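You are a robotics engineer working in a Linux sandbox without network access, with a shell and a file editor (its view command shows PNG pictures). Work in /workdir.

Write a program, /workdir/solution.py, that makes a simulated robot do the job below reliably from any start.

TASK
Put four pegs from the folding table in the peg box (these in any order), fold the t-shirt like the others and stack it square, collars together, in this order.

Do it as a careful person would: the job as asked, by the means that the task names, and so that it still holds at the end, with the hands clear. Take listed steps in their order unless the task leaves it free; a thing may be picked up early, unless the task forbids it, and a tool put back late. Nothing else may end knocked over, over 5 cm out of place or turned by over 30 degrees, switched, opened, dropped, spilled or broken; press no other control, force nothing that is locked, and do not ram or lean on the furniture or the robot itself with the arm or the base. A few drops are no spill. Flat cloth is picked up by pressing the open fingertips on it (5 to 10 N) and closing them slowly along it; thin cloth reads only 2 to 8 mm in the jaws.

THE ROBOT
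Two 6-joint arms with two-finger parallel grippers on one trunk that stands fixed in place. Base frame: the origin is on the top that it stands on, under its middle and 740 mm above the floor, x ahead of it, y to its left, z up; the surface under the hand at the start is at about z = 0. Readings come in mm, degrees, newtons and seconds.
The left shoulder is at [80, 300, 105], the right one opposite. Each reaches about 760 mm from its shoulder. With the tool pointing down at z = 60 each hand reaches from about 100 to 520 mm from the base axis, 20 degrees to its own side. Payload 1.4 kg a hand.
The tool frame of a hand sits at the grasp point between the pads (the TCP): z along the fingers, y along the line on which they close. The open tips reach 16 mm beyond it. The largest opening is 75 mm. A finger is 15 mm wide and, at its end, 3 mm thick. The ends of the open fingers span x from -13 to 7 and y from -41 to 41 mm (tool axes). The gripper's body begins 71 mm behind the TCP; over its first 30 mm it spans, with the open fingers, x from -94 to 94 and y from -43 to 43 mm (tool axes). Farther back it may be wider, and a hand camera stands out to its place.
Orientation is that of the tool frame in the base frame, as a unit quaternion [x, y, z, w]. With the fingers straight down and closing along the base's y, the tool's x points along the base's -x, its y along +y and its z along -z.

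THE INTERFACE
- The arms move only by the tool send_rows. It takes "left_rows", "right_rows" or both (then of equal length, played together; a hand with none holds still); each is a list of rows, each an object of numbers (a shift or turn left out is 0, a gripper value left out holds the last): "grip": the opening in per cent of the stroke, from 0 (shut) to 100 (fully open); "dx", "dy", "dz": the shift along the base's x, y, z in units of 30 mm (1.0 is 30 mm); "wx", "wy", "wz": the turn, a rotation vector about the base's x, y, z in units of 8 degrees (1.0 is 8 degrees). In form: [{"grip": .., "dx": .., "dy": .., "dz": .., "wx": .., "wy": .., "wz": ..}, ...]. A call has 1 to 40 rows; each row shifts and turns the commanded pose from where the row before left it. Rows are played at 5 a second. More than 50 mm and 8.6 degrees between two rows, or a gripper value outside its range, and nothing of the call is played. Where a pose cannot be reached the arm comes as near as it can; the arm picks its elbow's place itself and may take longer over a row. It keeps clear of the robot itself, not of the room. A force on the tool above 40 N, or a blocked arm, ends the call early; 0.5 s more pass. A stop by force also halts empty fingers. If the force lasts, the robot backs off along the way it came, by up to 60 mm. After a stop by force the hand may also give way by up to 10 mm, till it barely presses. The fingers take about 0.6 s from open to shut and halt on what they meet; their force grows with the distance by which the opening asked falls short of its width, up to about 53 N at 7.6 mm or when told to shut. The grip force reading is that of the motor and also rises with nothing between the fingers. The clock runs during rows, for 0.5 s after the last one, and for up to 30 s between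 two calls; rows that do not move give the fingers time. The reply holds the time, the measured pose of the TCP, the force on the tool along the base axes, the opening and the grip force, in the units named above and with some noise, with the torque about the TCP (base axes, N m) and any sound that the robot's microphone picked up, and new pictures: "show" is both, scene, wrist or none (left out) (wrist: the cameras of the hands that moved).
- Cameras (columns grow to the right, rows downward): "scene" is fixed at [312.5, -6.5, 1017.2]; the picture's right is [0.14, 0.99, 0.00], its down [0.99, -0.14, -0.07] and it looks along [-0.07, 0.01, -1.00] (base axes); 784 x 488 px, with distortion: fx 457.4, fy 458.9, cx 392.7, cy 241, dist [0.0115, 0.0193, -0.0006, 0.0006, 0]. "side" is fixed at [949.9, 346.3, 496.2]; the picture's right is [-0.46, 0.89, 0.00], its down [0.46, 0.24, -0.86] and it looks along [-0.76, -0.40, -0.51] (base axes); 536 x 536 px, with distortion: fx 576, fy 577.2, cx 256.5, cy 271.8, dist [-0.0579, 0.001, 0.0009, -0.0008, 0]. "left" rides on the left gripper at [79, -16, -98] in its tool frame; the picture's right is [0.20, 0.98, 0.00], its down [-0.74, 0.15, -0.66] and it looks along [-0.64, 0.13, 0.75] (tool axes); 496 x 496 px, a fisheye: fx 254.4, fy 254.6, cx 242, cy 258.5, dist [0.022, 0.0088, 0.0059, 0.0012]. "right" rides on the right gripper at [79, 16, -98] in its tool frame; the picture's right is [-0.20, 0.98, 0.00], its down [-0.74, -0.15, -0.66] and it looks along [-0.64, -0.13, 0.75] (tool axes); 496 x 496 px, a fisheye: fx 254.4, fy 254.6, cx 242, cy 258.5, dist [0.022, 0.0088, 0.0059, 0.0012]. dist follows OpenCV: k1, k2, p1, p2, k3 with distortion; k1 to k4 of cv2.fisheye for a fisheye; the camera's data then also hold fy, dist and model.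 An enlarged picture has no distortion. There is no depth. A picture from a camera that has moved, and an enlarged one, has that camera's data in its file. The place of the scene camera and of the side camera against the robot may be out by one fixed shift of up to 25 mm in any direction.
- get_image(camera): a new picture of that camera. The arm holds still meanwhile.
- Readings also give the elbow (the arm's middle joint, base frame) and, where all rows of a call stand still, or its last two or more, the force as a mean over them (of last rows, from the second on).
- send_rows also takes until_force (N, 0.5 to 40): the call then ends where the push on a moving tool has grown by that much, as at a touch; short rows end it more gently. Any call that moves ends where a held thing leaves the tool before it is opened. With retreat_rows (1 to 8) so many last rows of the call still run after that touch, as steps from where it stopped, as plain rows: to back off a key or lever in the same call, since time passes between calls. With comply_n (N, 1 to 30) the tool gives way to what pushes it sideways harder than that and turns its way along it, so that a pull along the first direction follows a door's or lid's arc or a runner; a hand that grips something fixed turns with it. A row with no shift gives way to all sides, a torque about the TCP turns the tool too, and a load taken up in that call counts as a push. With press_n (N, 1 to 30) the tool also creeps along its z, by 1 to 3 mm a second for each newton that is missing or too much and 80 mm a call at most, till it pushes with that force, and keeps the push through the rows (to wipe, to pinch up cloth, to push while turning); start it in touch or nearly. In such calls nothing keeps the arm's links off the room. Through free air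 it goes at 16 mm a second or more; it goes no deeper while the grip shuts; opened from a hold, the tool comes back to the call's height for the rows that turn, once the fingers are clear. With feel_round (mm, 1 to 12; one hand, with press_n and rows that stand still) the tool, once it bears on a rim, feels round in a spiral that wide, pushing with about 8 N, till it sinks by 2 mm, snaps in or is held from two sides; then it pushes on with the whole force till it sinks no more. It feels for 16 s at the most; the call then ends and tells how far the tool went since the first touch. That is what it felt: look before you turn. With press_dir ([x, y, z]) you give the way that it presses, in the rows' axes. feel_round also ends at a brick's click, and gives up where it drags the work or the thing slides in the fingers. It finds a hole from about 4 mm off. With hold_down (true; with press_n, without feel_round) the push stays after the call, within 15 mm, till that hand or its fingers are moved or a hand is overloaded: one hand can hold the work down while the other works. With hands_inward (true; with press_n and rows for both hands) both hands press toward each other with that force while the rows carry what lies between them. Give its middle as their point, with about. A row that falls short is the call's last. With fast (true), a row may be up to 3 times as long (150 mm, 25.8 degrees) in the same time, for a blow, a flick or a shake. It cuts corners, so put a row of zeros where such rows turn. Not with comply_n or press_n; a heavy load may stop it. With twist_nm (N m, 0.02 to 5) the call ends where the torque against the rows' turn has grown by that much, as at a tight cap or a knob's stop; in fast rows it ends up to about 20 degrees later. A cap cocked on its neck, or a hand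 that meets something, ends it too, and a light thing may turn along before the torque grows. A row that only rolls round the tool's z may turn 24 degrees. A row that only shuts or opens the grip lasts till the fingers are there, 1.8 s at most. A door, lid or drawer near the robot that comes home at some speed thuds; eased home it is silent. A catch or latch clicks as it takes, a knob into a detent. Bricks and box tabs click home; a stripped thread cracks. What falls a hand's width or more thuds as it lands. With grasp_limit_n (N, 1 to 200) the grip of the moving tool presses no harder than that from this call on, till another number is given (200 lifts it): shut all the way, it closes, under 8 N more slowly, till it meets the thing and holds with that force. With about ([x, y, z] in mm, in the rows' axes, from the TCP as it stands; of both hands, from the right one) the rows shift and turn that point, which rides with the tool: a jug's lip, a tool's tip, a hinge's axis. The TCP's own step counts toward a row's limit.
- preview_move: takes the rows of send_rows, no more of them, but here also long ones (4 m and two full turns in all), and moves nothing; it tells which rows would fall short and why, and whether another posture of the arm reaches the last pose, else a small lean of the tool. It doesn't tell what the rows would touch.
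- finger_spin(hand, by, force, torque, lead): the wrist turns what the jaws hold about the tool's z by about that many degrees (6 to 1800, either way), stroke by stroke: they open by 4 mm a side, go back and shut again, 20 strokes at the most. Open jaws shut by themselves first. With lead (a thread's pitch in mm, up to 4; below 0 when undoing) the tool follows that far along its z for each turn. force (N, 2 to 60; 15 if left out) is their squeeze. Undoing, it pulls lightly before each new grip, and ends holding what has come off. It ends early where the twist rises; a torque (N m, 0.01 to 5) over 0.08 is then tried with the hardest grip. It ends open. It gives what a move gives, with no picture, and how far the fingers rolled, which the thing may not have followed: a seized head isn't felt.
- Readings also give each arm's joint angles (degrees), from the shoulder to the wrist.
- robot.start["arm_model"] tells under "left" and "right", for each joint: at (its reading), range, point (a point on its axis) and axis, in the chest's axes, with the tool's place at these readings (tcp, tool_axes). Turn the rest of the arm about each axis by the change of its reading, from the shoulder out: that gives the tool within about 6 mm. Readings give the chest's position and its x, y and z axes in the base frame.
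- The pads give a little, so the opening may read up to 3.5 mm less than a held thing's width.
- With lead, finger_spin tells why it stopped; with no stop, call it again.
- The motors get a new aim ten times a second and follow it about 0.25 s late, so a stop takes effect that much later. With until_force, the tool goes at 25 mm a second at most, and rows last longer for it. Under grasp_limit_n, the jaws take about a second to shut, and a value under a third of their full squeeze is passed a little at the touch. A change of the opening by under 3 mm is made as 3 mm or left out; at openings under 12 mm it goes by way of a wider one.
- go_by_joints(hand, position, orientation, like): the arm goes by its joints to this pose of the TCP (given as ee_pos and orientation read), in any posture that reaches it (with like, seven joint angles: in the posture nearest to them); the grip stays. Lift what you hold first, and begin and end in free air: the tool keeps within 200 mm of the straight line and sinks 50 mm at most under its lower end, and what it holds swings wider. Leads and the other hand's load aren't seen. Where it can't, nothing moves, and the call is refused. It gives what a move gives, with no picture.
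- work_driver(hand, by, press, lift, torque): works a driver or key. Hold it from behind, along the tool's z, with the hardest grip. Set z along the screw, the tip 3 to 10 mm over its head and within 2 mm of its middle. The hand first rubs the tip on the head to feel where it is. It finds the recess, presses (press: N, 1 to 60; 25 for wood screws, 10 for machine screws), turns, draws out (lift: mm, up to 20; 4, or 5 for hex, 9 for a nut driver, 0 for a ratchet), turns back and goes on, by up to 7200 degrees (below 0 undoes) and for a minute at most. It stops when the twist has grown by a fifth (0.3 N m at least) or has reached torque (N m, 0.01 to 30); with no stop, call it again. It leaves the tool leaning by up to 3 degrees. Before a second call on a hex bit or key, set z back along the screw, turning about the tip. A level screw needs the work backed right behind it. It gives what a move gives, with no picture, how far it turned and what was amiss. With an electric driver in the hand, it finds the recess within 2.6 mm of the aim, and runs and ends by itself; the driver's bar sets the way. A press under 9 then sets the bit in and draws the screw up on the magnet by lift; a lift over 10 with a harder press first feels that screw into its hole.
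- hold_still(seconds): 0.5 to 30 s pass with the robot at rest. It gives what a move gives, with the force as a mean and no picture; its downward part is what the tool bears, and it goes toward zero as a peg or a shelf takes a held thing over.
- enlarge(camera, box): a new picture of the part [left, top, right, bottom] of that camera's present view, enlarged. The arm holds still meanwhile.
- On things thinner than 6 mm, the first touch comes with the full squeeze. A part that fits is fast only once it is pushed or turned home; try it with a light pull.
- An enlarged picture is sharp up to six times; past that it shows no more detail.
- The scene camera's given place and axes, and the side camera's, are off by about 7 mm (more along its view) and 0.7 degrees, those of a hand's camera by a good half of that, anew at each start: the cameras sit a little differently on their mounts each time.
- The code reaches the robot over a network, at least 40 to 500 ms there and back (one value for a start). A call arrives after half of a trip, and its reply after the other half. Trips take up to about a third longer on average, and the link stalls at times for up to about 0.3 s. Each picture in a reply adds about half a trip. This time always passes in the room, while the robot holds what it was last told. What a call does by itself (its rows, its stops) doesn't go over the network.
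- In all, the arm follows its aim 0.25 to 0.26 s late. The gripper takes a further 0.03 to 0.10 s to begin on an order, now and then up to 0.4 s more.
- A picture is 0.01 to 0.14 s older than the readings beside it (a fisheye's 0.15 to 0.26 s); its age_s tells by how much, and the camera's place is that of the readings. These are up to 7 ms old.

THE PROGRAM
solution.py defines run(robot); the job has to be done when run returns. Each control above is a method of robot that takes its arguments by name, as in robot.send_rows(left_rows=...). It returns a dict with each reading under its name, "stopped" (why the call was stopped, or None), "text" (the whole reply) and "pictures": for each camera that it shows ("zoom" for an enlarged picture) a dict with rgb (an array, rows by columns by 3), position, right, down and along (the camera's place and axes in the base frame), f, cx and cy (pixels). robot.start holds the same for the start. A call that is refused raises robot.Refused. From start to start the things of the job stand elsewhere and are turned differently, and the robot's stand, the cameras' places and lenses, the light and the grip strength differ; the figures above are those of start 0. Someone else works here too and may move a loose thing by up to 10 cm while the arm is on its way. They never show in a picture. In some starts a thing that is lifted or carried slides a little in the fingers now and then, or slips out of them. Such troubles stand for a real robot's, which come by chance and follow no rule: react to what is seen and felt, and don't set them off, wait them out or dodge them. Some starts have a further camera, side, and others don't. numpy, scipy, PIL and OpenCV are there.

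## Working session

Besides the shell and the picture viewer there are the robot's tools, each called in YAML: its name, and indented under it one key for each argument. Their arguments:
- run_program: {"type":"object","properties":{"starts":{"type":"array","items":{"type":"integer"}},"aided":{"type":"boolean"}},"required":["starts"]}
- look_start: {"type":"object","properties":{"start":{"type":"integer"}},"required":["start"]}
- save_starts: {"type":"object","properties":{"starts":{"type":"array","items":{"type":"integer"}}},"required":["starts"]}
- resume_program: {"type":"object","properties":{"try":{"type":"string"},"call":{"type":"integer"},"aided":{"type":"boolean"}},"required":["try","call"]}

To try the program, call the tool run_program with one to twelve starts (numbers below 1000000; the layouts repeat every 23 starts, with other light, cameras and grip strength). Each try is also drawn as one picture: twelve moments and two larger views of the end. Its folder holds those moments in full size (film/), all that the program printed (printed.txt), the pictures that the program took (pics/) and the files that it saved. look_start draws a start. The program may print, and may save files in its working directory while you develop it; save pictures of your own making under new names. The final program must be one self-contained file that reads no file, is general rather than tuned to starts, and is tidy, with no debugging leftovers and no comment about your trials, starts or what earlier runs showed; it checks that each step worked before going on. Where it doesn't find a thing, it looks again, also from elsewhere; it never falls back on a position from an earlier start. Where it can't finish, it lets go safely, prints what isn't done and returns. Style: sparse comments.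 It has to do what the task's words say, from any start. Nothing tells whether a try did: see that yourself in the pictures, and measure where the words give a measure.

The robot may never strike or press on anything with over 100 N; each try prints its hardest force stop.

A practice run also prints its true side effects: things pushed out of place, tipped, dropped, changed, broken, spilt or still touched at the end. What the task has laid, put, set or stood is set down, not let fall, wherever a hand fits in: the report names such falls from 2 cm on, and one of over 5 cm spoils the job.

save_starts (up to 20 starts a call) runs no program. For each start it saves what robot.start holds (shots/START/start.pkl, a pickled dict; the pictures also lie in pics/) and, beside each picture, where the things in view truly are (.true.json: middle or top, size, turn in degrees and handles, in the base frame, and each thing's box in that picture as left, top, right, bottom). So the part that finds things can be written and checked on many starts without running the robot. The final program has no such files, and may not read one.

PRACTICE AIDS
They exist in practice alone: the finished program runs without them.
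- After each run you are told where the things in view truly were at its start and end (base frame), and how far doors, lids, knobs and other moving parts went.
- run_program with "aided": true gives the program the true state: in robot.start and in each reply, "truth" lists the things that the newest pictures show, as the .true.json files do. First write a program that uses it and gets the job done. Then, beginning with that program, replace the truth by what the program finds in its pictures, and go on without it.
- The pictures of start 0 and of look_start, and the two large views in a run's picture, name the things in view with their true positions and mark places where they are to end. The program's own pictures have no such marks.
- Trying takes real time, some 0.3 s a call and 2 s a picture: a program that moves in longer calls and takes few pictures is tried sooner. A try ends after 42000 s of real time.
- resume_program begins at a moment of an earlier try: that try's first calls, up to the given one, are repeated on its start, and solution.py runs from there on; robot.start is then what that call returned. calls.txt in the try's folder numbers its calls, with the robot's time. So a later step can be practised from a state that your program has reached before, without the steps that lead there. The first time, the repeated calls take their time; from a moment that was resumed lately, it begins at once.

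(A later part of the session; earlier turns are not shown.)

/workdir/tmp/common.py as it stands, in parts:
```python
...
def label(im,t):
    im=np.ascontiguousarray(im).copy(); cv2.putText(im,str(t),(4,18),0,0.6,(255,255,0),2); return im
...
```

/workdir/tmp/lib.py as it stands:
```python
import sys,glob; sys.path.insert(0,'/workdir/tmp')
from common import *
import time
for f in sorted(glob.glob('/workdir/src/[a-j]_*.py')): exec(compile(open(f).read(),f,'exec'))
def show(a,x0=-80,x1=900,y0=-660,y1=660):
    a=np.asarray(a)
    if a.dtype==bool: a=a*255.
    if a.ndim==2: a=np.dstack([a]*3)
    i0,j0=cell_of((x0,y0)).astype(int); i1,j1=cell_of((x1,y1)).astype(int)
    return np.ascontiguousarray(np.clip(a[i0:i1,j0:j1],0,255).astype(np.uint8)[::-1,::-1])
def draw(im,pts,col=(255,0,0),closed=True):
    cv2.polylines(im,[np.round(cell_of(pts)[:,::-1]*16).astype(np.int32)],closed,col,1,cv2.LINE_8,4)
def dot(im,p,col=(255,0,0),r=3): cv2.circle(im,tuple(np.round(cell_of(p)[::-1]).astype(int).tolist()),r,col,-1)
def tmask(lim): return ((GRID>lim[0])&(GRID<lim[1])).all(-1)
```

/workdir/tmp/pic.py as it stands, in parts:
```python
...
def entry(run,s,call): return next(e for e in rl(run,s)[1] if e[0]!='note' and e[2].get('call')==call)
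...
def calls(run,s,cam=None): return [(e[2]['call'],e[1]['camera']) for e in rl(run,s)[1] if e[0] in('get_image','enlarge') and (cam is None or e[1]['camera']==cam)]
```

```bash
cd /workdir; cat src/f_shirt.py src/h_fold.py
```

```text
HALF_SHIRT = np.array([(0, 155), (272, 160), (260, 203), (345, 243), (392, 160), (432, 55), (420, 30), (416, 0)], float)
SHIRT = np.vstack([HALF_SHIRT, HALF_SHIRT[-2::-1] * (1, -1)])
SHIRT_LENGTH = 432.0


class Frame:
    """Coordinates along a heading (s) and to the left of it (u)."""

    def __init__(self, origin, head):
        self.origin, self.head = np.array(origin, float), head
        self.axes = np.array([way(head), way(head + 90)])

    def __call__(self, *su):
        return self.origin + np.squeeze(su) @ self.axes

    def of(self, points):
        return (points - self.origin) @ self.axes.T


def cloth_in(view, table, z=4.0):
    """Where a view shows the shirt, where its white print, and where anything at all."""
    rgb, seen = view.plan(z)
    r, g, b = cv2.split(rgb)
    _, redness, blueness, _ = tints(view, z, table)
    tinged = seen & ((b > 1.2 * r) & (b > 1.05 * g) | (blueness - redness > 1.05) & (blueness > 0.5) & (b > 0.9 * r))
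    blue = tinged & table & grown(view.backed_by(table, z), -8)
    if blue.any():
        depth, bright = (cv2.GaussianBlur(np.log(tint), (0, 0), 0.7) for tint in (b / r, g))
        alike = (depth > 0.75 * np.percentile(depth[blue], 35)) & (bright > np.median(bright[blue]) - 0.3)
        alike &= tinged & (grown(table, 65) if z > PILE_TOP else table)
        blue |= alike & grown(grown(grown(blue | alike, -8), 68), -58)
    blue = grown(grown(blue, -2), 2)
    bridged = 45 if z > PILE_TOP else 20
    within = ndimage.binary_fill_holes(grown(grown(blue, bridged), -bridged))
    white = grown(grown(seen & within & ~blue & (r < 1.5 * b) & (g > 1.1 * np.median(g[blue] if blue.any() else g)), -2), 2)
    return blue | white, white, seen


def shirt_mask(view, table, z=4.0):
    return ndimage.binary_fill_holes(largest(cloth_in(view, table, z)[0]))


def outline(mask, tolerance=0.0):
    contour = max(cv2.findContours(mask.astype(np.uint8), cv2.RETR_EXTERNAL, cv2.CHAIN_APPROX_NONE)[0], key=len)
    return place_of((cv2.approxPolyDP(contour, tolerance / CELL, True) if tolerance else contour)[:, 0, ::-1])


def depth_in(mask):
    """Distance from the mask's edge, negative outside."""
    inner, outer = (cv2.distanceTransform(m.astype(np.uint8), cv2.DIST_L2, 5) for m in (mask, ~mask))
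    return CELL * np.clip(np.where(mask, inner - 0.5, 0.5 - outer), -999, 999)


def along(corners, step=10.0):
    return np.vstack([np.linspace(a, b, max(2, int(dist(a, b) / step))) for a, b in zip(corners, corners[1:])])


def inward(mask, point):
    points = GRID[mask]
    return unit(points[np.linalg.norm(points - point, axis=1) < 45].mean(0) - point)


def loose_end(mask):
    """The tip of the lobe that sticks out most from a heap, and by how much it does."""
    rim = outline(largest(grown(grown(mask, -12), 12)))
    beyond = -sample(depth_in(grown(grown(mask, -30), 30)), rim)
    return rim[beyond.argmax()], beyond.max()


def farthest(mask, point):
    rim = outline(mask)
    return rim[np.argmax(np.linalg.norm(rim - point, axis=1))]


def find_hem(mask, head, tolerance):
    """Frame in the middle of the hem, expected to head one way, and the hem's corners; None if no hem shows."""
    depth, found = depth_in(mask), []
    for left, right in itertools.permutations(outline(mask, 6), 2):
        half = dist(left, right) / 2
        hem = Frame((left + right) / 2, heading(left - right) - 90)
        if 120 < half < 170 and sample(depth, hem([(70, 0)] * 2))[0] > 40:
            misfit = sample(depth, hem(along([(110, half), (0, half), (0, -half), (110, -half)])))
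            found.append((np.sqrt(np.mean(misfit ** 2)) + 0.12 * abs(half - 153) + 4 * (abs(wrap(hem.head - head)) > 40), hem, left, right))
    best = min(found, key=lambda option: option[0], default=None)
    note('hem', best and (best[0], best[1].origin, best[1].head, dist(*best[2:])))  # dev
    return best[1:] if best and best[0] < tolerance else None


def register(mask, frame, pattern):
    """The frame moved so that a pattern, given in it, fits the outline."""
    depth = depth_in(mask) - CELL / 2
    fit = optimize.least_squares(lambda x: sample(depth, Frame(frame.origin + x[:2] - 100, frame.head + (x[2] - 100) / 3)(pattern)),
                                 np.full(3, 100.0), diff_step=0.01, loss='soft_l1', f_scale=3).x - 100
    return Frame(frame.origin + fit[:2], frame.head + fit[2] / 3)


def body_pattern():
    """The sides and the neck of the spread shirt."""
    pattern = along(np.vstack([SHIRT[-1:], SHIRT]))
    s, u = pattern.T
    return pattern[(s > 60) & ((s < 250) | (np.abs(u) < 120))]


def flaws(mask, hem):
    """How far the outline misses that of the spread shirt: at the body, at the sleeves and at the hem."""
    half = along(np.array([(45, 0), (45, 155), (250, 160), (385, 135), (432, 55), (416, 0)], float))
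    depth, (s, u) = depth_in(mask), hem.of(outline(mask)).T
    body = max(-sample(depth, hem(np.vstack([half, half * (1, -1)]))).min(), -s.min(), s.max() - SHIRT_LENGTH)
    return np.array([body, -sample(depth, hem([(315, 190), (315, -190)])).min(), np.percentile(s[np.abs(u) < 130], 30)])


def edges(mask, frame, stations):
    """The left and the right edge across a frame at stations along it."""
    s, u = frame.of(GRID[mask]).T
    cuts = [u[np.abs(s - station) < 6] for station in stations]
    return np.array([(cut.max(), cut.min()) if len(cut) else (0, 0) for cut in cuts]).T


class Packet:
    """The rectangle that a folded shirt's outline follows, heading for the fold; how far anything sticks out of it, and out beside the fold."""

    def __init__(self, mask, head):
        centre, yaw, _, _ = measure_packet(mask)
        frame = Frame(centre, head + wrap(yaw - head, 90))
        for _ in range(2):
            s, u = frame.of(outline(mask)).T
            fold = (s > s.max() - 35) & (np.abs(u) < 60)
            sides = [(side * u > 0) & (s > s.min() + 45) & (s < s.max() - 20) for side in (1, -1)]
            slants = [-np.polyfit(u[fold], s[fold], 1)[0]] + [np.polyfit(s[side], u[side], 1)[0] for side in sides]
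            low = np.array([np.percentile(s[(s < 0) & (np.abs(u) < 70)], 15), np.percentile(u[sides[1]], 35)])
            high = np.array([np.median(s[fold]), np.percentile(u[sides[0]], 65)])
            frame = Frame(frame((low + high) / 2), frame.head + math.degrees(np.mean(slants)))
        self.frame, self.size = frame, high - low + CELL
        self.bulge = (np.abs(frame.of(outline(mask))) - self.size / 2).max()
        s, u = frame.of(outline(mask)).T
        self.flare = max((side * u).max() - (side * u)[s > s.max() - 40].max() for side in (1, -1))
        self.fill = (mask & filled(rectangle(frame.origin, frame.head, *self.size))).sum() * CELL ** 2 / self.size.prod()
        note('packet', frame, self.size, self.bulge, self.flare, self.fill, np.degrees(slants))  # dev


class Folder(Cloth):
    """Folds the spread shirt like those on the pile: both sides in, then the collar over onto the hem."""

    def __init__(self, bench):
        super().__init__(bench)
        self.size = np.array(bench.pile[2:]) + (3, 2)
        self.patience = 2

    def expect(self, excess, what):
        """Gives up a fold that is beyond a limit; after a few such, only one that is far beyond it."""
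        note('expect', what, excess)  # dev
        if excess > (0 if self.patience > 0 else 15):
            self.patience -= 1
            raise Spoilt(what)

    def insist(self, step):
        """Repeats a step for as long as its pinch comes up empty and the shirt stays as it was."""
        for _ in range(3):
            with contextlib.suppress(Missed):
                return step()
        raise Spoilt('the cloth could not be pinched')

    def pinch_in_turn(self, paths, creeps, early):
        """The hand that reaches across takes its corner and lifts it inward, which makes room for the other arm."""
        path, late = paths[early], OTHER[early]
        self.pinch({early: path}, creeps)
        self.carry({early: path[2:WAIT + 1]}, 150)
        try:
            self.pinch({late: paths[late]}, creeps)
        except Missed:
            self.rig.park([late])
            self.rig.move({early: [path[2], raised(path[1], path[1][2] + 4)]}, 130)
            self.let_go([early])
            raise

    def turn_over(self, options, line, insides, thickness, sweep, early=None):
        """Carries a flap across a fold line, given as a frame that heads the way the flap goes."""
        def creep(hand, w):
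            return (JAW / 2 - 2) * closing_way(w, insides[hand])

        def arc(hand, w):
            s, u = line.of(w[:2] + creep(hand, w))
            path = [waypoint(line(s * math.cos(a) - thickness * a / math.pi, u),
                             w[2] + (14 - 0.62 * s) * math.sin(a) + (thickness + 4) * a / math.pi, w[3], w[4:])
                    for a in np.radians((30, 65, 100, 135, 160, 180))]
            end = self.rig.arms[hand].within(path[-1])
            return path[:-1] + [raised(end, thickness + 4 + tip_drop(end, 26))]

        paths = self.choose(options, arc, early)
        if paths is None:
            self.miss('the flap is out of reach')
        creeps = {h: creep(h, path[1]) for h, path in paths.items()}
        if early:
            self.pinch_in_turn(paths, creeps, early)
            paths[early][2] = paths[early][WAIT]
        else:
            self.pinch(paths, creeps)
        self.carry({h: path[2:] for h, path in paths.items()}, [130, 190, 190, 190, 150, 90], rest=1)
        note('turned', {h: self.rig.pos(h) - p[-1][:3] for h, p in paths.items()})  # dev
        self.let_go(paths, dict.fromkeys(paths, sweep * line.axes[0]), 20 + sweep)

    def fold_side(self, mask, hem, hand, offsets):
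        """Folds a side in along the line that lies so far from the middle at the hem and at the sleeve."""
        side, rim = SIDE[hand], outline(mask)
        s, u = hem.of(rim).T * [[1], [side]]
        sleeve = rim[np.argmax(np.where(s > 240, u - 0.15 * np.abs(s - 345), -999))]
        into, inset = inward(mask, sleeve), 17 + 4 * self.misses
        corner = hem(s[(u > 90) & (u < 125)].min() + 17, side * (np.percentile(u[(s < 110) & (u > 120)], 70) - inset))
        ends = hem([(20, side * offsets[0]), (345, side * offsets[1])])
        line = Frame(ends[0], heading(ends[1] - ends[0]) - 90 * side)
        options = {hand: self.pinches(hand, sleeve + (inset + 2) * into, line.head, 0.6),
                   OTHER[hand]: self.pinches(OTHER[hand], corner, line.head, 0.4)}
        self.turn_over(options, line, {hand: into, OTHER[hand]: way(hem.head - 45 * side)}, 6, 9, OTHER[hand])

    def fold_sides(self):
        half = self.size[1] / 2
        offsets = half + np.array([-12.5, -3.0])
        mask, hem = self.spread()

        def first():
            nonlocal mask, hem
            if self.misses:
                mask = self.see()
                hem = register(mask, hem, body_pattern())
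            self.fold_side(mask, hem, 'left', offsets)

        self.insist(first)
        pattern = hem.of(outline(mask))[::3]

        def second():
            mask = self.see()
            fit = register(mask, hem, pattern[(pattern[:, 0] > 40) & (pattern[:, 1] < 50)])
            off = edges(mask, fit, (110, 170, 230, 290, 350))[0] - half + 7
            note('left folded', fit, off)  # dev
            self.expect(max(np.abs(off).max() - 20, fit.of(GRID[mask])[:, 1].max() - half - 24), 'the left side is not folded straight')
            self.fold_side(mask, fit, 'right', offsets - 0.6 * np.clip([off[:2].mean(), off[2:].mean()], -14, 14))

        self.insist(second)
        return hem.head

    def end_pinches(self, mask, frame, turn, inset, depth, height=0.0):
        """Pinches for both corners of the far end of a strip or a packet, whose width is taken over some depth."""
        s, u = frame.of(outline(mask)).T
        right, left = np.percentile(u[s > s.max() - depth], (3, 97))
        options = {}
        for hand in HANDS:
            across = (left + right) / 2 + np.clip((left - right) / 2 - 14, 55, 71) * SIDE[hand]
            end = s[np.abs(u - across - 8 * SIDE[hand]) < 6].max(initial=s.max() - 50)
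            options[hand] = self.pinches(hand, frame(end - inset - 4 * self.misses, across), frame.head + turn * SIDE[hand], 1.2, height)
        return options

    def fold_collar(self, head):
        mask = self.see()
        centre, yaw, long, _ = measure_packet(mask)
        head += wrap(yaw - head, 180)
        strip = Frame(centre + long / 2 * way(head), head)
        left, right = edges(mask, strip, (-320, -260, -200, -140, -80))
        note('strip', strip, long, left, right)  # dev
        self.expect(max(np.abs(left - right - self.size[1] + 7)[2:].max() - 22, np.ptp(strip.of(GRID[mask])[:, 1]) - self.size[1] - 32,
                        abs(long - SHIRT_LENGTH - 8) - 40), 'the sides are not folded straight')
        overhang = max(0, SHIRT_LENGTH + 10 - long) if (grown(mask, 6) & ~self.bench.table).any() else 0
        line = Frame(strip(overhang - self.size[0] - 12, 0), head + 180)
        self.turn_over(self.end_pinches(mask, strip, 45, 14, 130), line, {h: way(head - 135 * SIDE[h]) for h in HANDS}, 12, 25)
        return head

    def untidiness(self, packet):
        return max(np.abs(packet.size - self.size).max() - 20, packet.bulge - 15, 100 * (0.88 - packet.fill))

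    def fold(self):
        """Returns the folded shirt's mask and the heading of its fold."""
        head = self.fold_sides()
        head = self.insist(lambda: self.fold_collar(head))
        mask = self.see(8.0)
        packet = Packet(mask, head)
        self.expect(max(self.untidiness(packet) - 10, packet.flare - 15), 'the collar is not folded over straight')
        return mask, head
```

```bash
cd /workdir; cat src/g_cloth.py
```

```text
JAW = 35.0
WAIT = 3
SPREAD_WIDE = np.array([(320, 160), (90, 160), (50, 250), (0, 250), (0, -250), (50, -250), (90, -160), (320, -160), (320, 160)], float)
TURNS = (0, 20, -20, 40, -40, 65, -65, 90)


class Spoilt(Exception):
    """A move with the cloth went wrong; the shirt has to be looked at anew."""


class Missed(Spoilt):
    """The cloth was not taken hold of, and lies as it did."""


def closing_way(w, toward):
    """The level direction in which the jaws close, on the side of a given direction."""
    line = unit(attitude(w)[:2, 1])
    return line * math.copysign(1, line @ toward)


class Cloth:
    """Seeing, pinching and laying the shirt. The stage tells how it was laid last, and held by which points."""

    def __init__(self, bench):
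        self.bench, self.rig = bench, bench.rig
        self.frame = self.laid = self.choose_frame(bench.pile)[1]
        self.stage, self.held = 'heap', {}
        self.print_shows = False
        self.misses, self.lays_left = 0, 36

    def choose_frame(self, pile):
        """(cost, frame) where the spread shirt lies clear of pile, box, table edge and trunk, and within reach of both hands."""
        bench, arms = self.bench, self.rig.arms
        room = depth_in(bench.table & ~filled(rectangle(*pile)) & (GRID[..., 0] > 85))
        off_box = depth_in(~filled(rectangle(*bench.box, *BOX[:2])))
        seen = View(self.rig.robot.start['pictures']['scene']).moved(self.rig.scene_error).plan()[1].astype(np.float32)
        shirt, swept = along(SHIRT, 30), along(np.array([(90, 240), (400, 200), (460, 0), (400, -200), (90, -240)], float), 30)

        def cost(frame):
            excess = [2 * (20 - sample(room, frame(shirt)).min()), -sample(room, frame(swept)).min(), 28 - sample(off_box, frame(shirt)).min()]
            for hand, arm in arms.items():
                side = SIDE[hand]
                across = frame(40, -140 * side)
                pole = abs(arm.base @ way(heading(across - arm.base) + 90))
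                excess += [1.5 * (168 - arm.span(frame(5, 146 * side))), 0.4 * (arm.span(across) - 480), 2 * (120 - pole),
                           0.4 * (arm.span(frame(330, -50 * side)) - 540), 0.7 * (arm.span(frame(470, 140 * side)) - 590)]
            unseen = 1 - sample(seen, frame(shirt)).mean()
            return np.sum(np.maximum(excess, 0) ** 2) + 3 * abs(frame.head) + 0.3 * dist(frame.origin, (132, 0)) + 600 * unseen

        frames = [Frame((x, y), head) for x in range(108, 190, 8) for y in range(-90, 61, 10) for head in range(-30, 31, 5)]
        best = min(frames, key=cost)
        note('frame', best.origin, best.head, cost(best))  # dev
        return cost(best), best

    def place(self, shape, holds):
        """The frame near the working frame in which a shape lies clear on the table, and the hands have room at their holds."""
        arms, points = self.rig.arms, np.array([point for _, point in holds], float)
        off_pile, off_edge = depth_in(~filled(rectangle(*self.bench.pile))), depth_in(self.bench.table & (GRID[..., 0] > 85))

        def cost(frame):
            spans = np.array([arms[hand].span(frame(point)) for hand, point in holds])
            excess = np.r_[2 * (20 - sample(off_pile, frame(shape)).min()), 3 * (55 - sample(off_pile, frame(points))),
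                           15 - sample(off_edge, frame(shape)).min(), 1.6 * (32 - sample(off_edge, frame(points))), 2 * (190 - spans), spans - 580]
            return np.sum(np.maximum(excess, 0) ** 2) + 3 * abs(frame.head - self.frame.head) + 0.5 * dist(frame.origin, self.frame.origin)

        shifts = itertools.product(range(-45, 140, 15), range(-140, 61, 20), range(-24, 25, 6))
        best = min((Frame(self.frame(s, u), self.frame.head + turn) for s, u, turn in shifts), key=cost)
        note('place', best, cost(best))  # dev
        return best

    def see(self, z=4.0):
        """The shirt's mask on the table, pieced together from as many pictures as it takes."""
        view = self.bench.look(self.frame([(-30, -300), (-30, 300), (500, 300), (500, -300)]))
        cloth, white, known = np.zeros((3, *GRID.shape[:2]), bool)
        spots = [np.array(spot, float) for spot in SEARCH_SPOTS]
        for attempt in range(10):
            if view is not None:
                shown, pale, seen = cloth_in(view, self.bench.table, z)
                seen = grown(seen, -4)
                cloth |= shown & seen & ~known
                white |= pale & seen & ~known
                known |= seen
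            mask = ndimage.binary_fill_holes(largest(cloth))
            cut = grown(mask, 6) & ~known & self.bench.table
            if mask.sum() > 3000 and (cut.sum() < 15 or attempt > 4):
                self.print_shows = (white & mask).sum() > 100
                note('mask', np.packbits(mask))  # dev
                return mask
            if attempt == 0:
                view = self.rig.scene_view()
            else:
                view = self.rig.peek(GRID[largest(cut)].mean(0) if mask.sum() > 500 and cut.any() else spots.pop(0), 130)
        raise Failed('the t-shirt was not found')

    def footprint(self, mask):
        """A heap's mask less the table that it merely hides from the scene camera."""
        centre = GRID[mask].mean(0)
        behind = heading(centre - self.rig.robot.start['pictures']['scene']['position'][:2])
        for turn in (0, 100, -100, 180):
            if loose_end(mask)[1] >= 24:
                break
            view = self.rig.peek(centre + 110 * way(behind + turn), 110)
            if view is not None:
                shown, _, seen = cloth_in(view, self.bench.table)
                carved = largest(mask & (grown(shown, 2) | ~grown(seen, -4)))
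                mask = ndimage.binary_fill_holes(carved) if carved.sum() > 0.6 * mask.sum() else mask
        return mask

    def pinches(self, hand, p, closing, strictness=0.3, height=None):
        """(cost, waypoint) of the ways to pinch at p, closing as nearly as may be along a heading, best with both fingertips down."""
        height = self.bench.ground(p) if height is None else height
        return [(0.6 * cost + strictness * abs(turn) + 4 * abs(tilt), w - np.r_[15 * attitude(w)[:2, 2], 0, 0, 0, 0])
                for turn, tilt in itertools.product(TURNS, (0, 6, -6, 12, -12))
                for cost, w in self.bench.grips(hand, p, closing + turn, JAW, height, (tilt,))]

    def tip_pinches(self, hand, mask, tip):
        into = inward(mask, tip)
        return self.pinches(hand, tip + (18 + 4 * self.misses) * into, heading(into))

    def hem_pinches(self, hand, mask, corner, other, across):
        """Pinches for a corner of the hem, closing across the hem or along it."""
        hem = Frame(corner, heading(other - corner))
        side = np.sign(hem.of(GRID[mask])[:, 1].mean())
        s, u = hem.of(outline(mask)).T * [[1], [side]]
        start = s[(u > 8) & (u < 30)].min(initial=10)
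        edge = u[np.abs(s - start - 30) < 10].min(initial=10)
        spot = hem(start + 19 + 3 * across, side * (edge + 9 + 4 * (across + self.misses)))
        return self.pinches(hand, spot, hem.head + 90 * across, 0.8)

    def shortlist(self, hand, options, onward, lead):
        """(cost, path, spheres) of a hand's cheapest pinches that differ and that keep the arm clear."""
        arm, kept, attitudes = self.rig.arms[hand], [], []
        for cost, w in sorted(options, key=lambda option: option[0]):
            R = attitude(w)
            if len(kept) < 30 and all(np.sum(R * other) < 1 + 2 * math.cos(math.radians(9)) for other in attitudes):
                attitudes.append(R)
                path = [raised(w, w[2] + 55), w] + onward(hand, w)
                spheres = arm.sweep(path + [raised(path[-1], path[-1][2] + 55)])
                tips, (low, high) = fingertips(w, JAW)[:, :2], self.bench.limits
                room = min(arm.room(spheres), (tips - low).min(), (high - tips).min(),
                           self.bench.headroom(hand, w, JAW), self.bench.headroom(hand, path[-1], 26))
                spheres[:2 * lead] = spheres[2 * lead]
                kept += [(cost + 3 * max(0, 8 + 4 * self.misses - room), path, spheres)] if room > -3 else []
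        return kept

    def choose(self, options, onward=lambda hand, w: [], early=None):
        """The paths, from above the pinch on, of the best pinches that the hands can make together; else None.
        An early hand goes first, and waits for the other at its waypoint WAIT."""
        def cost(both):
            gap = gaps_between(both[0][2], both[1][2]).min() if len(both) > 1 else 99
            return sum(option[0] for option in both) + 0.7 * max(0, 32 - gap) + 3 * max(0, 16 - gap) + 6 * max(0, 4 - gap)

        def possible(paths):
            courses = {h: [p[0], raised(p[1], p[1][2] - 14), *p[1:], raised(p[-1], p[-1][2] + 30)] for h, p in paths.items()}
            if early:
                alone = courses[early][:WAIT + 2]
                courses[early][:WAIT + 2] = alone[-1:] * len(alone)
                return self.rig.can_follow({early: alone}) and self.rig.can_follow(courses)
            return self.rig.can_follow(courses)

        self.rig.park([hand for hand in HANDS if early or hand not in options])
        lists = [self.shortlist(hand, found, onward, WAIT * (hand == early)) for hand, found in options.items()]
        ranked, refused = [(cost(both), both) for both in itertools.product(*lists)], []
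        for _ in range(min(14, len(ranked))):
            _, both = min(ranked, key=lambda r: r[0] + 12 * sum(option is other for option in r[1] for other in refused))
            ranked = [r for r in ranked if r[1] is not both]
            paths = {hand: option[1] for hand, option in zip(options, both)}
            note('try', cost(both), [option[0] for option in both])  # dev
            if possible(paths):
                return paths
            refused += both
        return None

    def press_and_close(self, grips, creep, effort):
        rig, jaw = self.rig, JAW + 6 * effort
        depths = {h: np.interp(rig.arms[h].span(w), (180, 400, 600), (6, 11, 17)) * (1 + 0.3 * effort) for h, w in grips.items()}
        if not rig.move({h: [raised(w, w[2] + 24), raised(w, w[2] - depths[h])] for h, w in grips.items()}, [150, 62], opening=jaw):
            return False
        lacking = {h: np.clip(depths[h] - 1 - (rig.pos(h)[2] - rig.aim[h][2]), 0, 8) for h in grips}
        note('lacking', effort, lacking, {h: rig.pos(h) - w[:3] for h, w in grips.items()})  # dev
        rows = {h: [rig.here(h, rig.aim[h][2] - lacking[h] + wiggle, share * creep[h] if creep else (0, 0))
                    for share, wiggle in ((0, -1.2), (0.3, 0), (0.55, -1.2), (0.8, 0), (1, -1.2))] for h in grips}
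        return rig.play(rows, {1: 0.77 * jaw, 2: 0.55 * jaw, 3: 12, 4: 0})

    def pinch(self, paths, creep=None):
        """Presses the open fingertips on the cloth and closes them slowly, shifting by creep meanwhile; an empty hand tries harder."""
        rig = self.rig
        note('pinch', {hand: path[1] for hand, path in paths.items()})  # dev
        if not rig.travel({hand: path[0] for hand, path in paths.items()}, opening=JAW):
            self.miss('the arms did not get to the cloth')
        for effort in range(3):
            empty = {hand: path[1] for hand, path in paths.items() if not (effort and self.holding([hand]))}
            if not self.press_and_close(empty, creep, effort):
                break
            if self.holding(paths):
                self.stage, self.misses = 'heap', 0
                return
        self.let_go(paths)
        self.miss('a pinch came up empty')

    def miss(self, why):
        self.misses = min(self.misses + 1, 3)
        raise Missed(why)

    def holding(self, hands):
        return all(0.4 < self.rig.width(hand) < 20 for hand in hands)

    def let_go(self, hands, shifts=None, speed=20):
        rig, shifts = self.rig, shifts or dict.fromkeys(hands, (0, 0))
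        rig.move({h: [rig.here(h, rig.aim[h][2] + rise, shifts[h]) for rise in (0, 20, 55)] for h in hands},
                 speed=[speed, 60, 200], opening=[26, None, None])

    def carry(self, paths, speed=230.0, **options):
        """Moves the held cloth; after a slip or a stop one hand lays it out."""
        if self.rig.move(paths, speed, **options) and self.holding(paths):
            return
        note('carry failed', self.rig.last['text'][:200])  # dev
        held = [hand for hand in paths if self.holding([hand])]
        for hand in paths:
            if hand not in held[:1]:
                self.let_go([hand])
                self.rig.park([hand])
        if held:
            self.set_down(held[0])
        raise Spoilt('the cloth slipped or the arm was stopped')

    def set_down(self, hand):
        self.draw_out(hand, hand, 'rough')

    def over(self, hand, p, z, yaw=None):
        az = self.rig.arms[hand].radial(p)
        return waypoint(p, z, az if yaw is None else az + np.clip(yaw - az, -95, 95))

    def draw_out(self, hand, side, stage):
        """Lifts the shirt clear and lays it out long, with the held point toward a side."""
        rig = self.rig
        start, end = np.array([(55, -190), (345, 235)] if hand == side else [(345, -220), (95, 210)]) * (1, SIDE[side])
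        line = rectangle((start + end) / 2, heading(end - start), 320, 130)
        start, end = self.place(along(line[[0, 1, 2, 3, 0]], 40), [(hand, end), (side, end), (OTHER[side], start)])([start, end])
        here = rig.aim[hand]
        rig.move({hand: [raised(here, max(here[2], 130)), self.over(hand, (here[:2] * 3 + start) / 4, max(here[2], 400)),
                         self.over(hand, start, 560)]}, 320)
        if self.holding([hand]):
            rig.move({hand: [self.over(hand, start, 520), self.over(hand, end + 0.06 * (start - end), 50), self.over(hand, end, 24)]},
                     [230, 230, 110])
        if self.holding([hand]):
            self.stage, self.held = stage, {side: end}
        self.let_go([hand])

    def lay_line(self, mask, tip, side, stage='line'):
        options = {hand: self.tip_pinches(hand, mask, tip) for hand in HANDS}
        for hand in sorted(HANDS, key=lambda h: min((cost for cost, _ in options[h]), default=999)):
            paths = self.choose({hand: options[hand]})
            if paths:
                self.pinch(paths)
                return self.draw_out(hand, side, stage)
        self.stage = 'heap'
        raise Spoilt('the tip is out of reach')

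    def lay_pair(self, mask, tips, stage):
        """Hangs the shirt taut from two tips and lays it toward the trunk."""
        rig, frame = self.rig, self.frame
        drop, step, widest, near = (410, 12, 300, 25) if stage == 'hem' else (345, 24, 480, 0)
        across = stage == 'hem' and self.stage != 'hem'
        if stage != 'hem':
            frame = self.place(along(SPREAD_WIDE, 40), [(h, (s, u * SIDE[h])) for h in HANDS for s, u in ((0, 235), (295, 135))])
        turn = wrap(frame.head + 90 - heading(tips['left'] - tips['right']))

        def holding_out(hand, w, gap, s, z):
            return self.over(hand, frame(s, SIDE[hand] * gap / 2), z, w[3] + turn)

        options = {hand: self.hem_pinches(hand, mask, tips[hand], tips[OTHER[hand]], across) if stage == 'hem'
                   else self.tip_pinches(hand, mask, tips[hand]) for hand in HANDS}
        paths = self.choose(options, lambda hand, w: [raised(w, 120), holding_out(hand, w, widest - 10, 290, drop + 60),
                                                      holding_out(hand, w, widest - 10, near + 25, 70)]) or self.choose(options)
        if paths is None:
            side = min(HANDS, key=lambda hand: np.abs(self.frame.of(tips[hand]) - (200, 0)).max())
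            return self.lay_line(mask, tips[side], side)
        middle = GRID[mask].mean(0)
        self.pinch(paths, {h: (JAW / 2 - 2) * closing_way(p[1], middle - p[1][:2]) for h, p in paths.items()} if across else None)
        grips = dict(rig.aim)
        gap, sweep = dist(grips['left'][:2], grips['right'][:2]) - 10, 20 * across

        def both(s, z):
            return {h: holding_out(h, grips[h], gap, s, z) for h in HANDS}

        def fits(s, z):
            spheres = {h: rig.arms[h].sweep(w) for h, w in both(s, z).items()}
            return gaps_between(*spheres.values()).min() > 8 and all(
                rig.arms[h].fitted(w) is not None and rig.arms[h].room(spheres[h]) > 4 for h, w in both(s, z).items())

        self.carry({h: [rig.here(h, 120), both(290, drop + 60)[h]] for h in HANDS}, 300)
        slack = gap - dist(rig.pos('left'), rig.pos('right'))
        while gap + step < widest:
            gap += step
            self.carry(both(290, drop + 60))
            lag = gap - dist(rig.pos('left'), rig.pos('right')) - slack
            note('stretch', gap, lag, slack)  # dev
            if lag > 7:
                gap -= lag
                break
        near = next((s for s in range(near, 120, 5) if fits(s, 22) and fits(s - sweep, 22)), near + 40)
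        far = next((s for s in range(near + drop + 90, 200, -5) if fits(s, drop + 25)), 200)
        note('lay', gap, near, far)  # dev
        stations = (far, drop + 25), (near + 45, 50), (near, 22)
        self.carry({h: [both(*station)[h] for station in stations] for h in HANDS}, [260, 230, 110])
        self.let_go(HANDS, {h: (-sweep, 0 if across else 14 * SIDE[h]) @ frame.axes for h in HANDS}, 34 + sweep / 2)
        self.stage, self.held, self.laid = stage, {h: w[:2] for h, w in both(near, 0).items()}, frame

    def held_tip(self, mask, side, away):
        """The tip of the outline by which the shirt was held on a side."""
        rim = outline(mask)
        offsets = np.linalg.norm(rim - self.held[side], axis=1)
        close = rim[offsets < offsets.min() + 35]
        return close[np.argmax(np.linalg.norm(close - away, axis=1))]

    def open_further(self, mask):
        """One step from a heap by way of a line, the diagonal and the sleeves to a shirt laid by its hem."""
        if self.stage == 'heap':
            mask = self.footprint(mask)
            tip, lobe = loose_end(mask)
            note('lobe', tip, lobe)  # dev
            return self.lay_line(mask, tip, 'right', 'line' if lobe >= 17 else 'rough')
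        if self.stage in ('rough', 'line'):
            side, = self.held
            tip = farthest(mask, self.held[side])
            if self.stage == 'rough':
                return self.lay_line(mask, tip, OTHER[side])
            return self.lay_pair(mask, {side: self.held_tip(mask, side, tip), OTHER[side]: tip}, 'diagonal')
        hem = find_hem(mask, self.laid.head + 180, 9)
        if hem:
            lead = (hem[1] - hem[2]) @ self.frame.axes[1]
            swap = self.print_shows if abs(lead) < 130 else lead < 0
            return self.lay_pair(mask, dict(zip(HANDS, hem[:0:-1] if swap else hem[1:])), 'hem')
        rim = outline(mask)
        tip = rim[np.argmax(self.laid.of(rim)[:, 0])]
        side = max(HANDS, key=lambda hand: dist(self.held[hand], tip))
        if self.stage == 'sleeves':
            return self.lay_line(mask, tip, OTHER[side])
        if self.print_shows:
            return self.lay_line(mask, tip, side)
        return self.lay_pair(mask, {side: self.held_tip(mask, side, tip), OTHER[side]: tip}, 'sleeves')

    def lay_again(self, mask, by_hem):
        """Lays a shirt that has not come out flat by its hem once more, or starts over from a corner."""
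        hem = by_hem and find_hem(mask, self.frame.head, 12.5)
        if hem and abs(wrap(hem[0].head - self.frame.head)) < 30:
            return self.lay_pair(mask, dict(zip(HANDS, hem[1:])), 'hem')
        return self.lay_line(mask, self.held_tip(mask, 'left' if self.print_shows else 'right', self.frame(200, 0)), 'right')

    def spread(self):
        """Opens the shirt out on its front, with the collar away from the trunk. Returns its mask and hem frame."""
        repeats = 0
        while self.lays_left:
            self.lays_left -= 1
            mask = self.see()
            note('stage', self.stage, self.print_shows)  # dev
            with contextlib.suppress(Spoilt):
                if self.stage != 'hem':
                    self.open_further(mask)
                elif self.print_shows:
                    self.lay_again(mask, False)
                else:
                    fit = register(mask, self.frame, body_pattern())
                    note('open', flaws(mask, fit), fit.origin, fit.head)  # dev
                    limits = np.array([18, 12, 16]) + repeats * np.array([3, 15, 12])
                    if (flaws(mask, fit) < limits).all() and dist(fit.origin, self.frame.origin) < 60 and abs(fit.head - self.frame.head) < 25:
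                        return mask, fit
                    self.lay_again(mask, repeats % 3 < 2 and self.misses < 3)
                    repeats += 1
        raise Failed('the t-shirt could not be spread out')
```

```bash
cd /workdir; ls runs | tail -14; grep -n -E "wall|box|slide|place|FAILED" runs/024_start166/log.txt | cut -c1-220 | head -40; cat tmp/pic.py | head -60
```

```text
023_start3
023_start4
024_start160
024_start161
024_start164
024_start166
024_start167
024_start168
024_start171
024_start174
024_start175
024_start179
024_start181
024_start182
88:box [[-0.0, -2.8], -2.51]
91:place 15.1 -0.69
112:box [[1.9, 3.0], -0.37]
115:place 15.1 1.99
136:box [[-0.4, 2.5], 0.14]
139:place 15.1 -1.58
164:box [[-0.1, 0.7], -0.1]
167:place 15.1 6.16
177:slide [[542.6, -144.6], 160.15] [[31.0, -124.0], 180.0]
202:box [[543.1, -144.4], 160.37] [[542.6, -144.6], 160.15]
204:wall 0 [-3.5, -0.9, 9.5]
207:wall 10 [-3.1, -4.3, 8.1]
214:box [[283.1, -124.9], 169.83] [[280.0, -134.3], 170.07]
215:slide [[280.0, -134.3], 170.07] [[31.0, -124.0], 180.0]
220:box [[281.2, -127.3], 170.67] [[280.0, -134.3], 170.07]
222:wall 0 [-4.2, -2.6, 11.7]
225:wall 10 [-4.4, -1.1, 12.7]
228:wall -10 [-1.9, -2.5, 15.8]
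233:box [[279.7, -126.5], 171.16] [[280.0, -134.3], 170.07]
234:slide [[280.0, -134.3], 170.07] [[31.0, -124.0], 180.0]
239:box [[281.2, -127.1], 170.13] [[280.0, -134.3], 170.07]
241:wall 0 [-3.9, -2.3, 11.8]
244:wall 10 [-3.6, -0.6, 11.5]
247:wall -10 [-2.8, -2.1, 15.9]
252:box [[279.8, -126.7], 170.87] [[280.0, -134.3], 170.07]
253:slide [[280.0, -134.3], 170.07] [[31.0, -124.0], 180.0]
258:box [[281.0, -128.0], 169.83] [[280.0, -134.3], 170.07]
260:wall 0 [-6.5, -0.4, 13.3]
263:wall 10 [-4.9, -0.3, 13.2]
266:wall -10 [-1.5, -1.6, 16.1]
271:box [[279.9, -126.7], 170.84] [[280.0, -134.3], 170.07]
272:slide [[280.0, -134.3], 170.07] [[31.0, -124.0], 180.0]
277:box [[281.1, -127.5], 170.62] [[280.0, -134.3], 170.07]
279:wall 0 [-1.6, -0.4, 12.5]
282:wall 10 [-4.0, -1.0, 12.8]
285:wall -10 [-3.2, -3.1, 16.0]
290:box [[280.3, -126.7], 169.96] [[280.0, -134.3], 170.07]
291:slide [[280.0, -134.3], 170.07] [[31.0, -124.0], 180.0]
296:box [[280.7, -127.4], 170.89] [[280.0, -134.3], 170.07]
298:wall 0 [-3.5, -0.3, 11.2]
from lib import *
from v2 import view_of
import functools
@functools.lru_cache(4)
def rl(run,s): return runlog(run,s)
def entry(run,s,call): return next(e for e in rl(run,s)[1] if e[0]!='note' and e[2].get('call')==call)
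def raw(run,s,call):
    e=entry(run,s,call); return label(next(iter(e[2]['pictures'].values()))['rgb'],f'{s}:{call}')
def top(run,s,call,box=(110,620,-280,280),z=4,res=1.0):
    e=entry(run,s,call); v=view_of(e[2],e[1]['camera']); X,Y=np.meshgrid(np.arange(box[1],box[0],-res),np.arange(box[3],box[2],-res),indexing='ij')
    im=cv2.remap(v.picture['rgb'],v.pixels(np.dstack([X,Y,X*0+z])).astype(np.float32),None,cv2.INTER_CUBIC)
    for t in e[2].get('truth') or []:
        if t['name']=='blue t-shirt':
            for p,c in zip(t['own_corners']+[t['neck']],((255,255,0),(255,160,0),(0,255,0),(0,255,255),(255,0,255))):
                q=(int((box[3]-p[1])/res),int((box[1]-p[0])/res)); cv2.circle(im,q,3,c,-1); cv2.putText(im,str(int(p[2])),(q[0]+5,q[1]),0,.4,c,1)
    return label(im,f'{s}:{call}')
def calls(run,s,cam=None): return [(e[2]['call'],e[1]['camera']) for e in rl(run,s)[1] if e[0] in('get_image','enlarge') and (cam is None or e[1]['camera']==cam)]
```

```bash
cd /workdir; cat > tmp/v25a.py <<'E'
from pic import *
run,s='024',166
cs=calls(run,s)
print(cs[-20:])
ims=[]
for c,cam in [x for x in cs if x[1] in('left','right')][-24:][:6]:
    e=entry(run,s,c); im=next(iter(e[2]['pictures'].values()))['rgb']
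    ims.append(label(cv2.resize(im[130:430,100:400],None,fx=1.7,fy=1.7,interpolation=cv2.INTER_CUBIC),f'{c}'))
from PIL import Image
Image.fromarray(np.vstack([np.hstack(ims[:3]),np.hstack(ims[3:6])])).save('tmp/a.png')
E
python3 tmp/v25a.py; grep -h -E "^wall" runs/024_start1*/log.txt | awk '{print}' | sed 's/.*\[//; s/\]//' | awk -F, '{printf "%s ", $3}'
```

```text
[(158, 'right'), (166, 'right'), (169, 'right'), (177, 'right'), (180, 'right'), (188, 'right'), (191, 'right'), (199, 'right'), (202, 'right'), (210, 'right'), (213, 'right'), (221, 'right'), (224, 'right'), (232, 'right'), (235, 'right'), (243, 'right'), (246, 'right'), (254, 'right'), (257, 'right'), (263, 'right')]
 2.3  4.0  4.0  4.6  1.3  -0.5  9.5  8.1  11.7  12.7  15.8  11.8  11.5  15.9  13.3  13.2  16.1  12.5  12.8  16.0  11.2  11.7  16.0  11.4  11.7  16.5  11.6  11.5  16.1  11.4  11.8  16.0  11.3  13.2  16.5  12.1  12.2  16.2  11.2  11.4  16.6  4.0  3.6  2.7  4.2  0.8  3.1  4.5  13.1  2.1  9.2  2.1  3.3  8.4  5.3  1.9  3.3  5.7  2.2  1.6  9.5  0.6  20.4  22.6  17.1  3.2 
```

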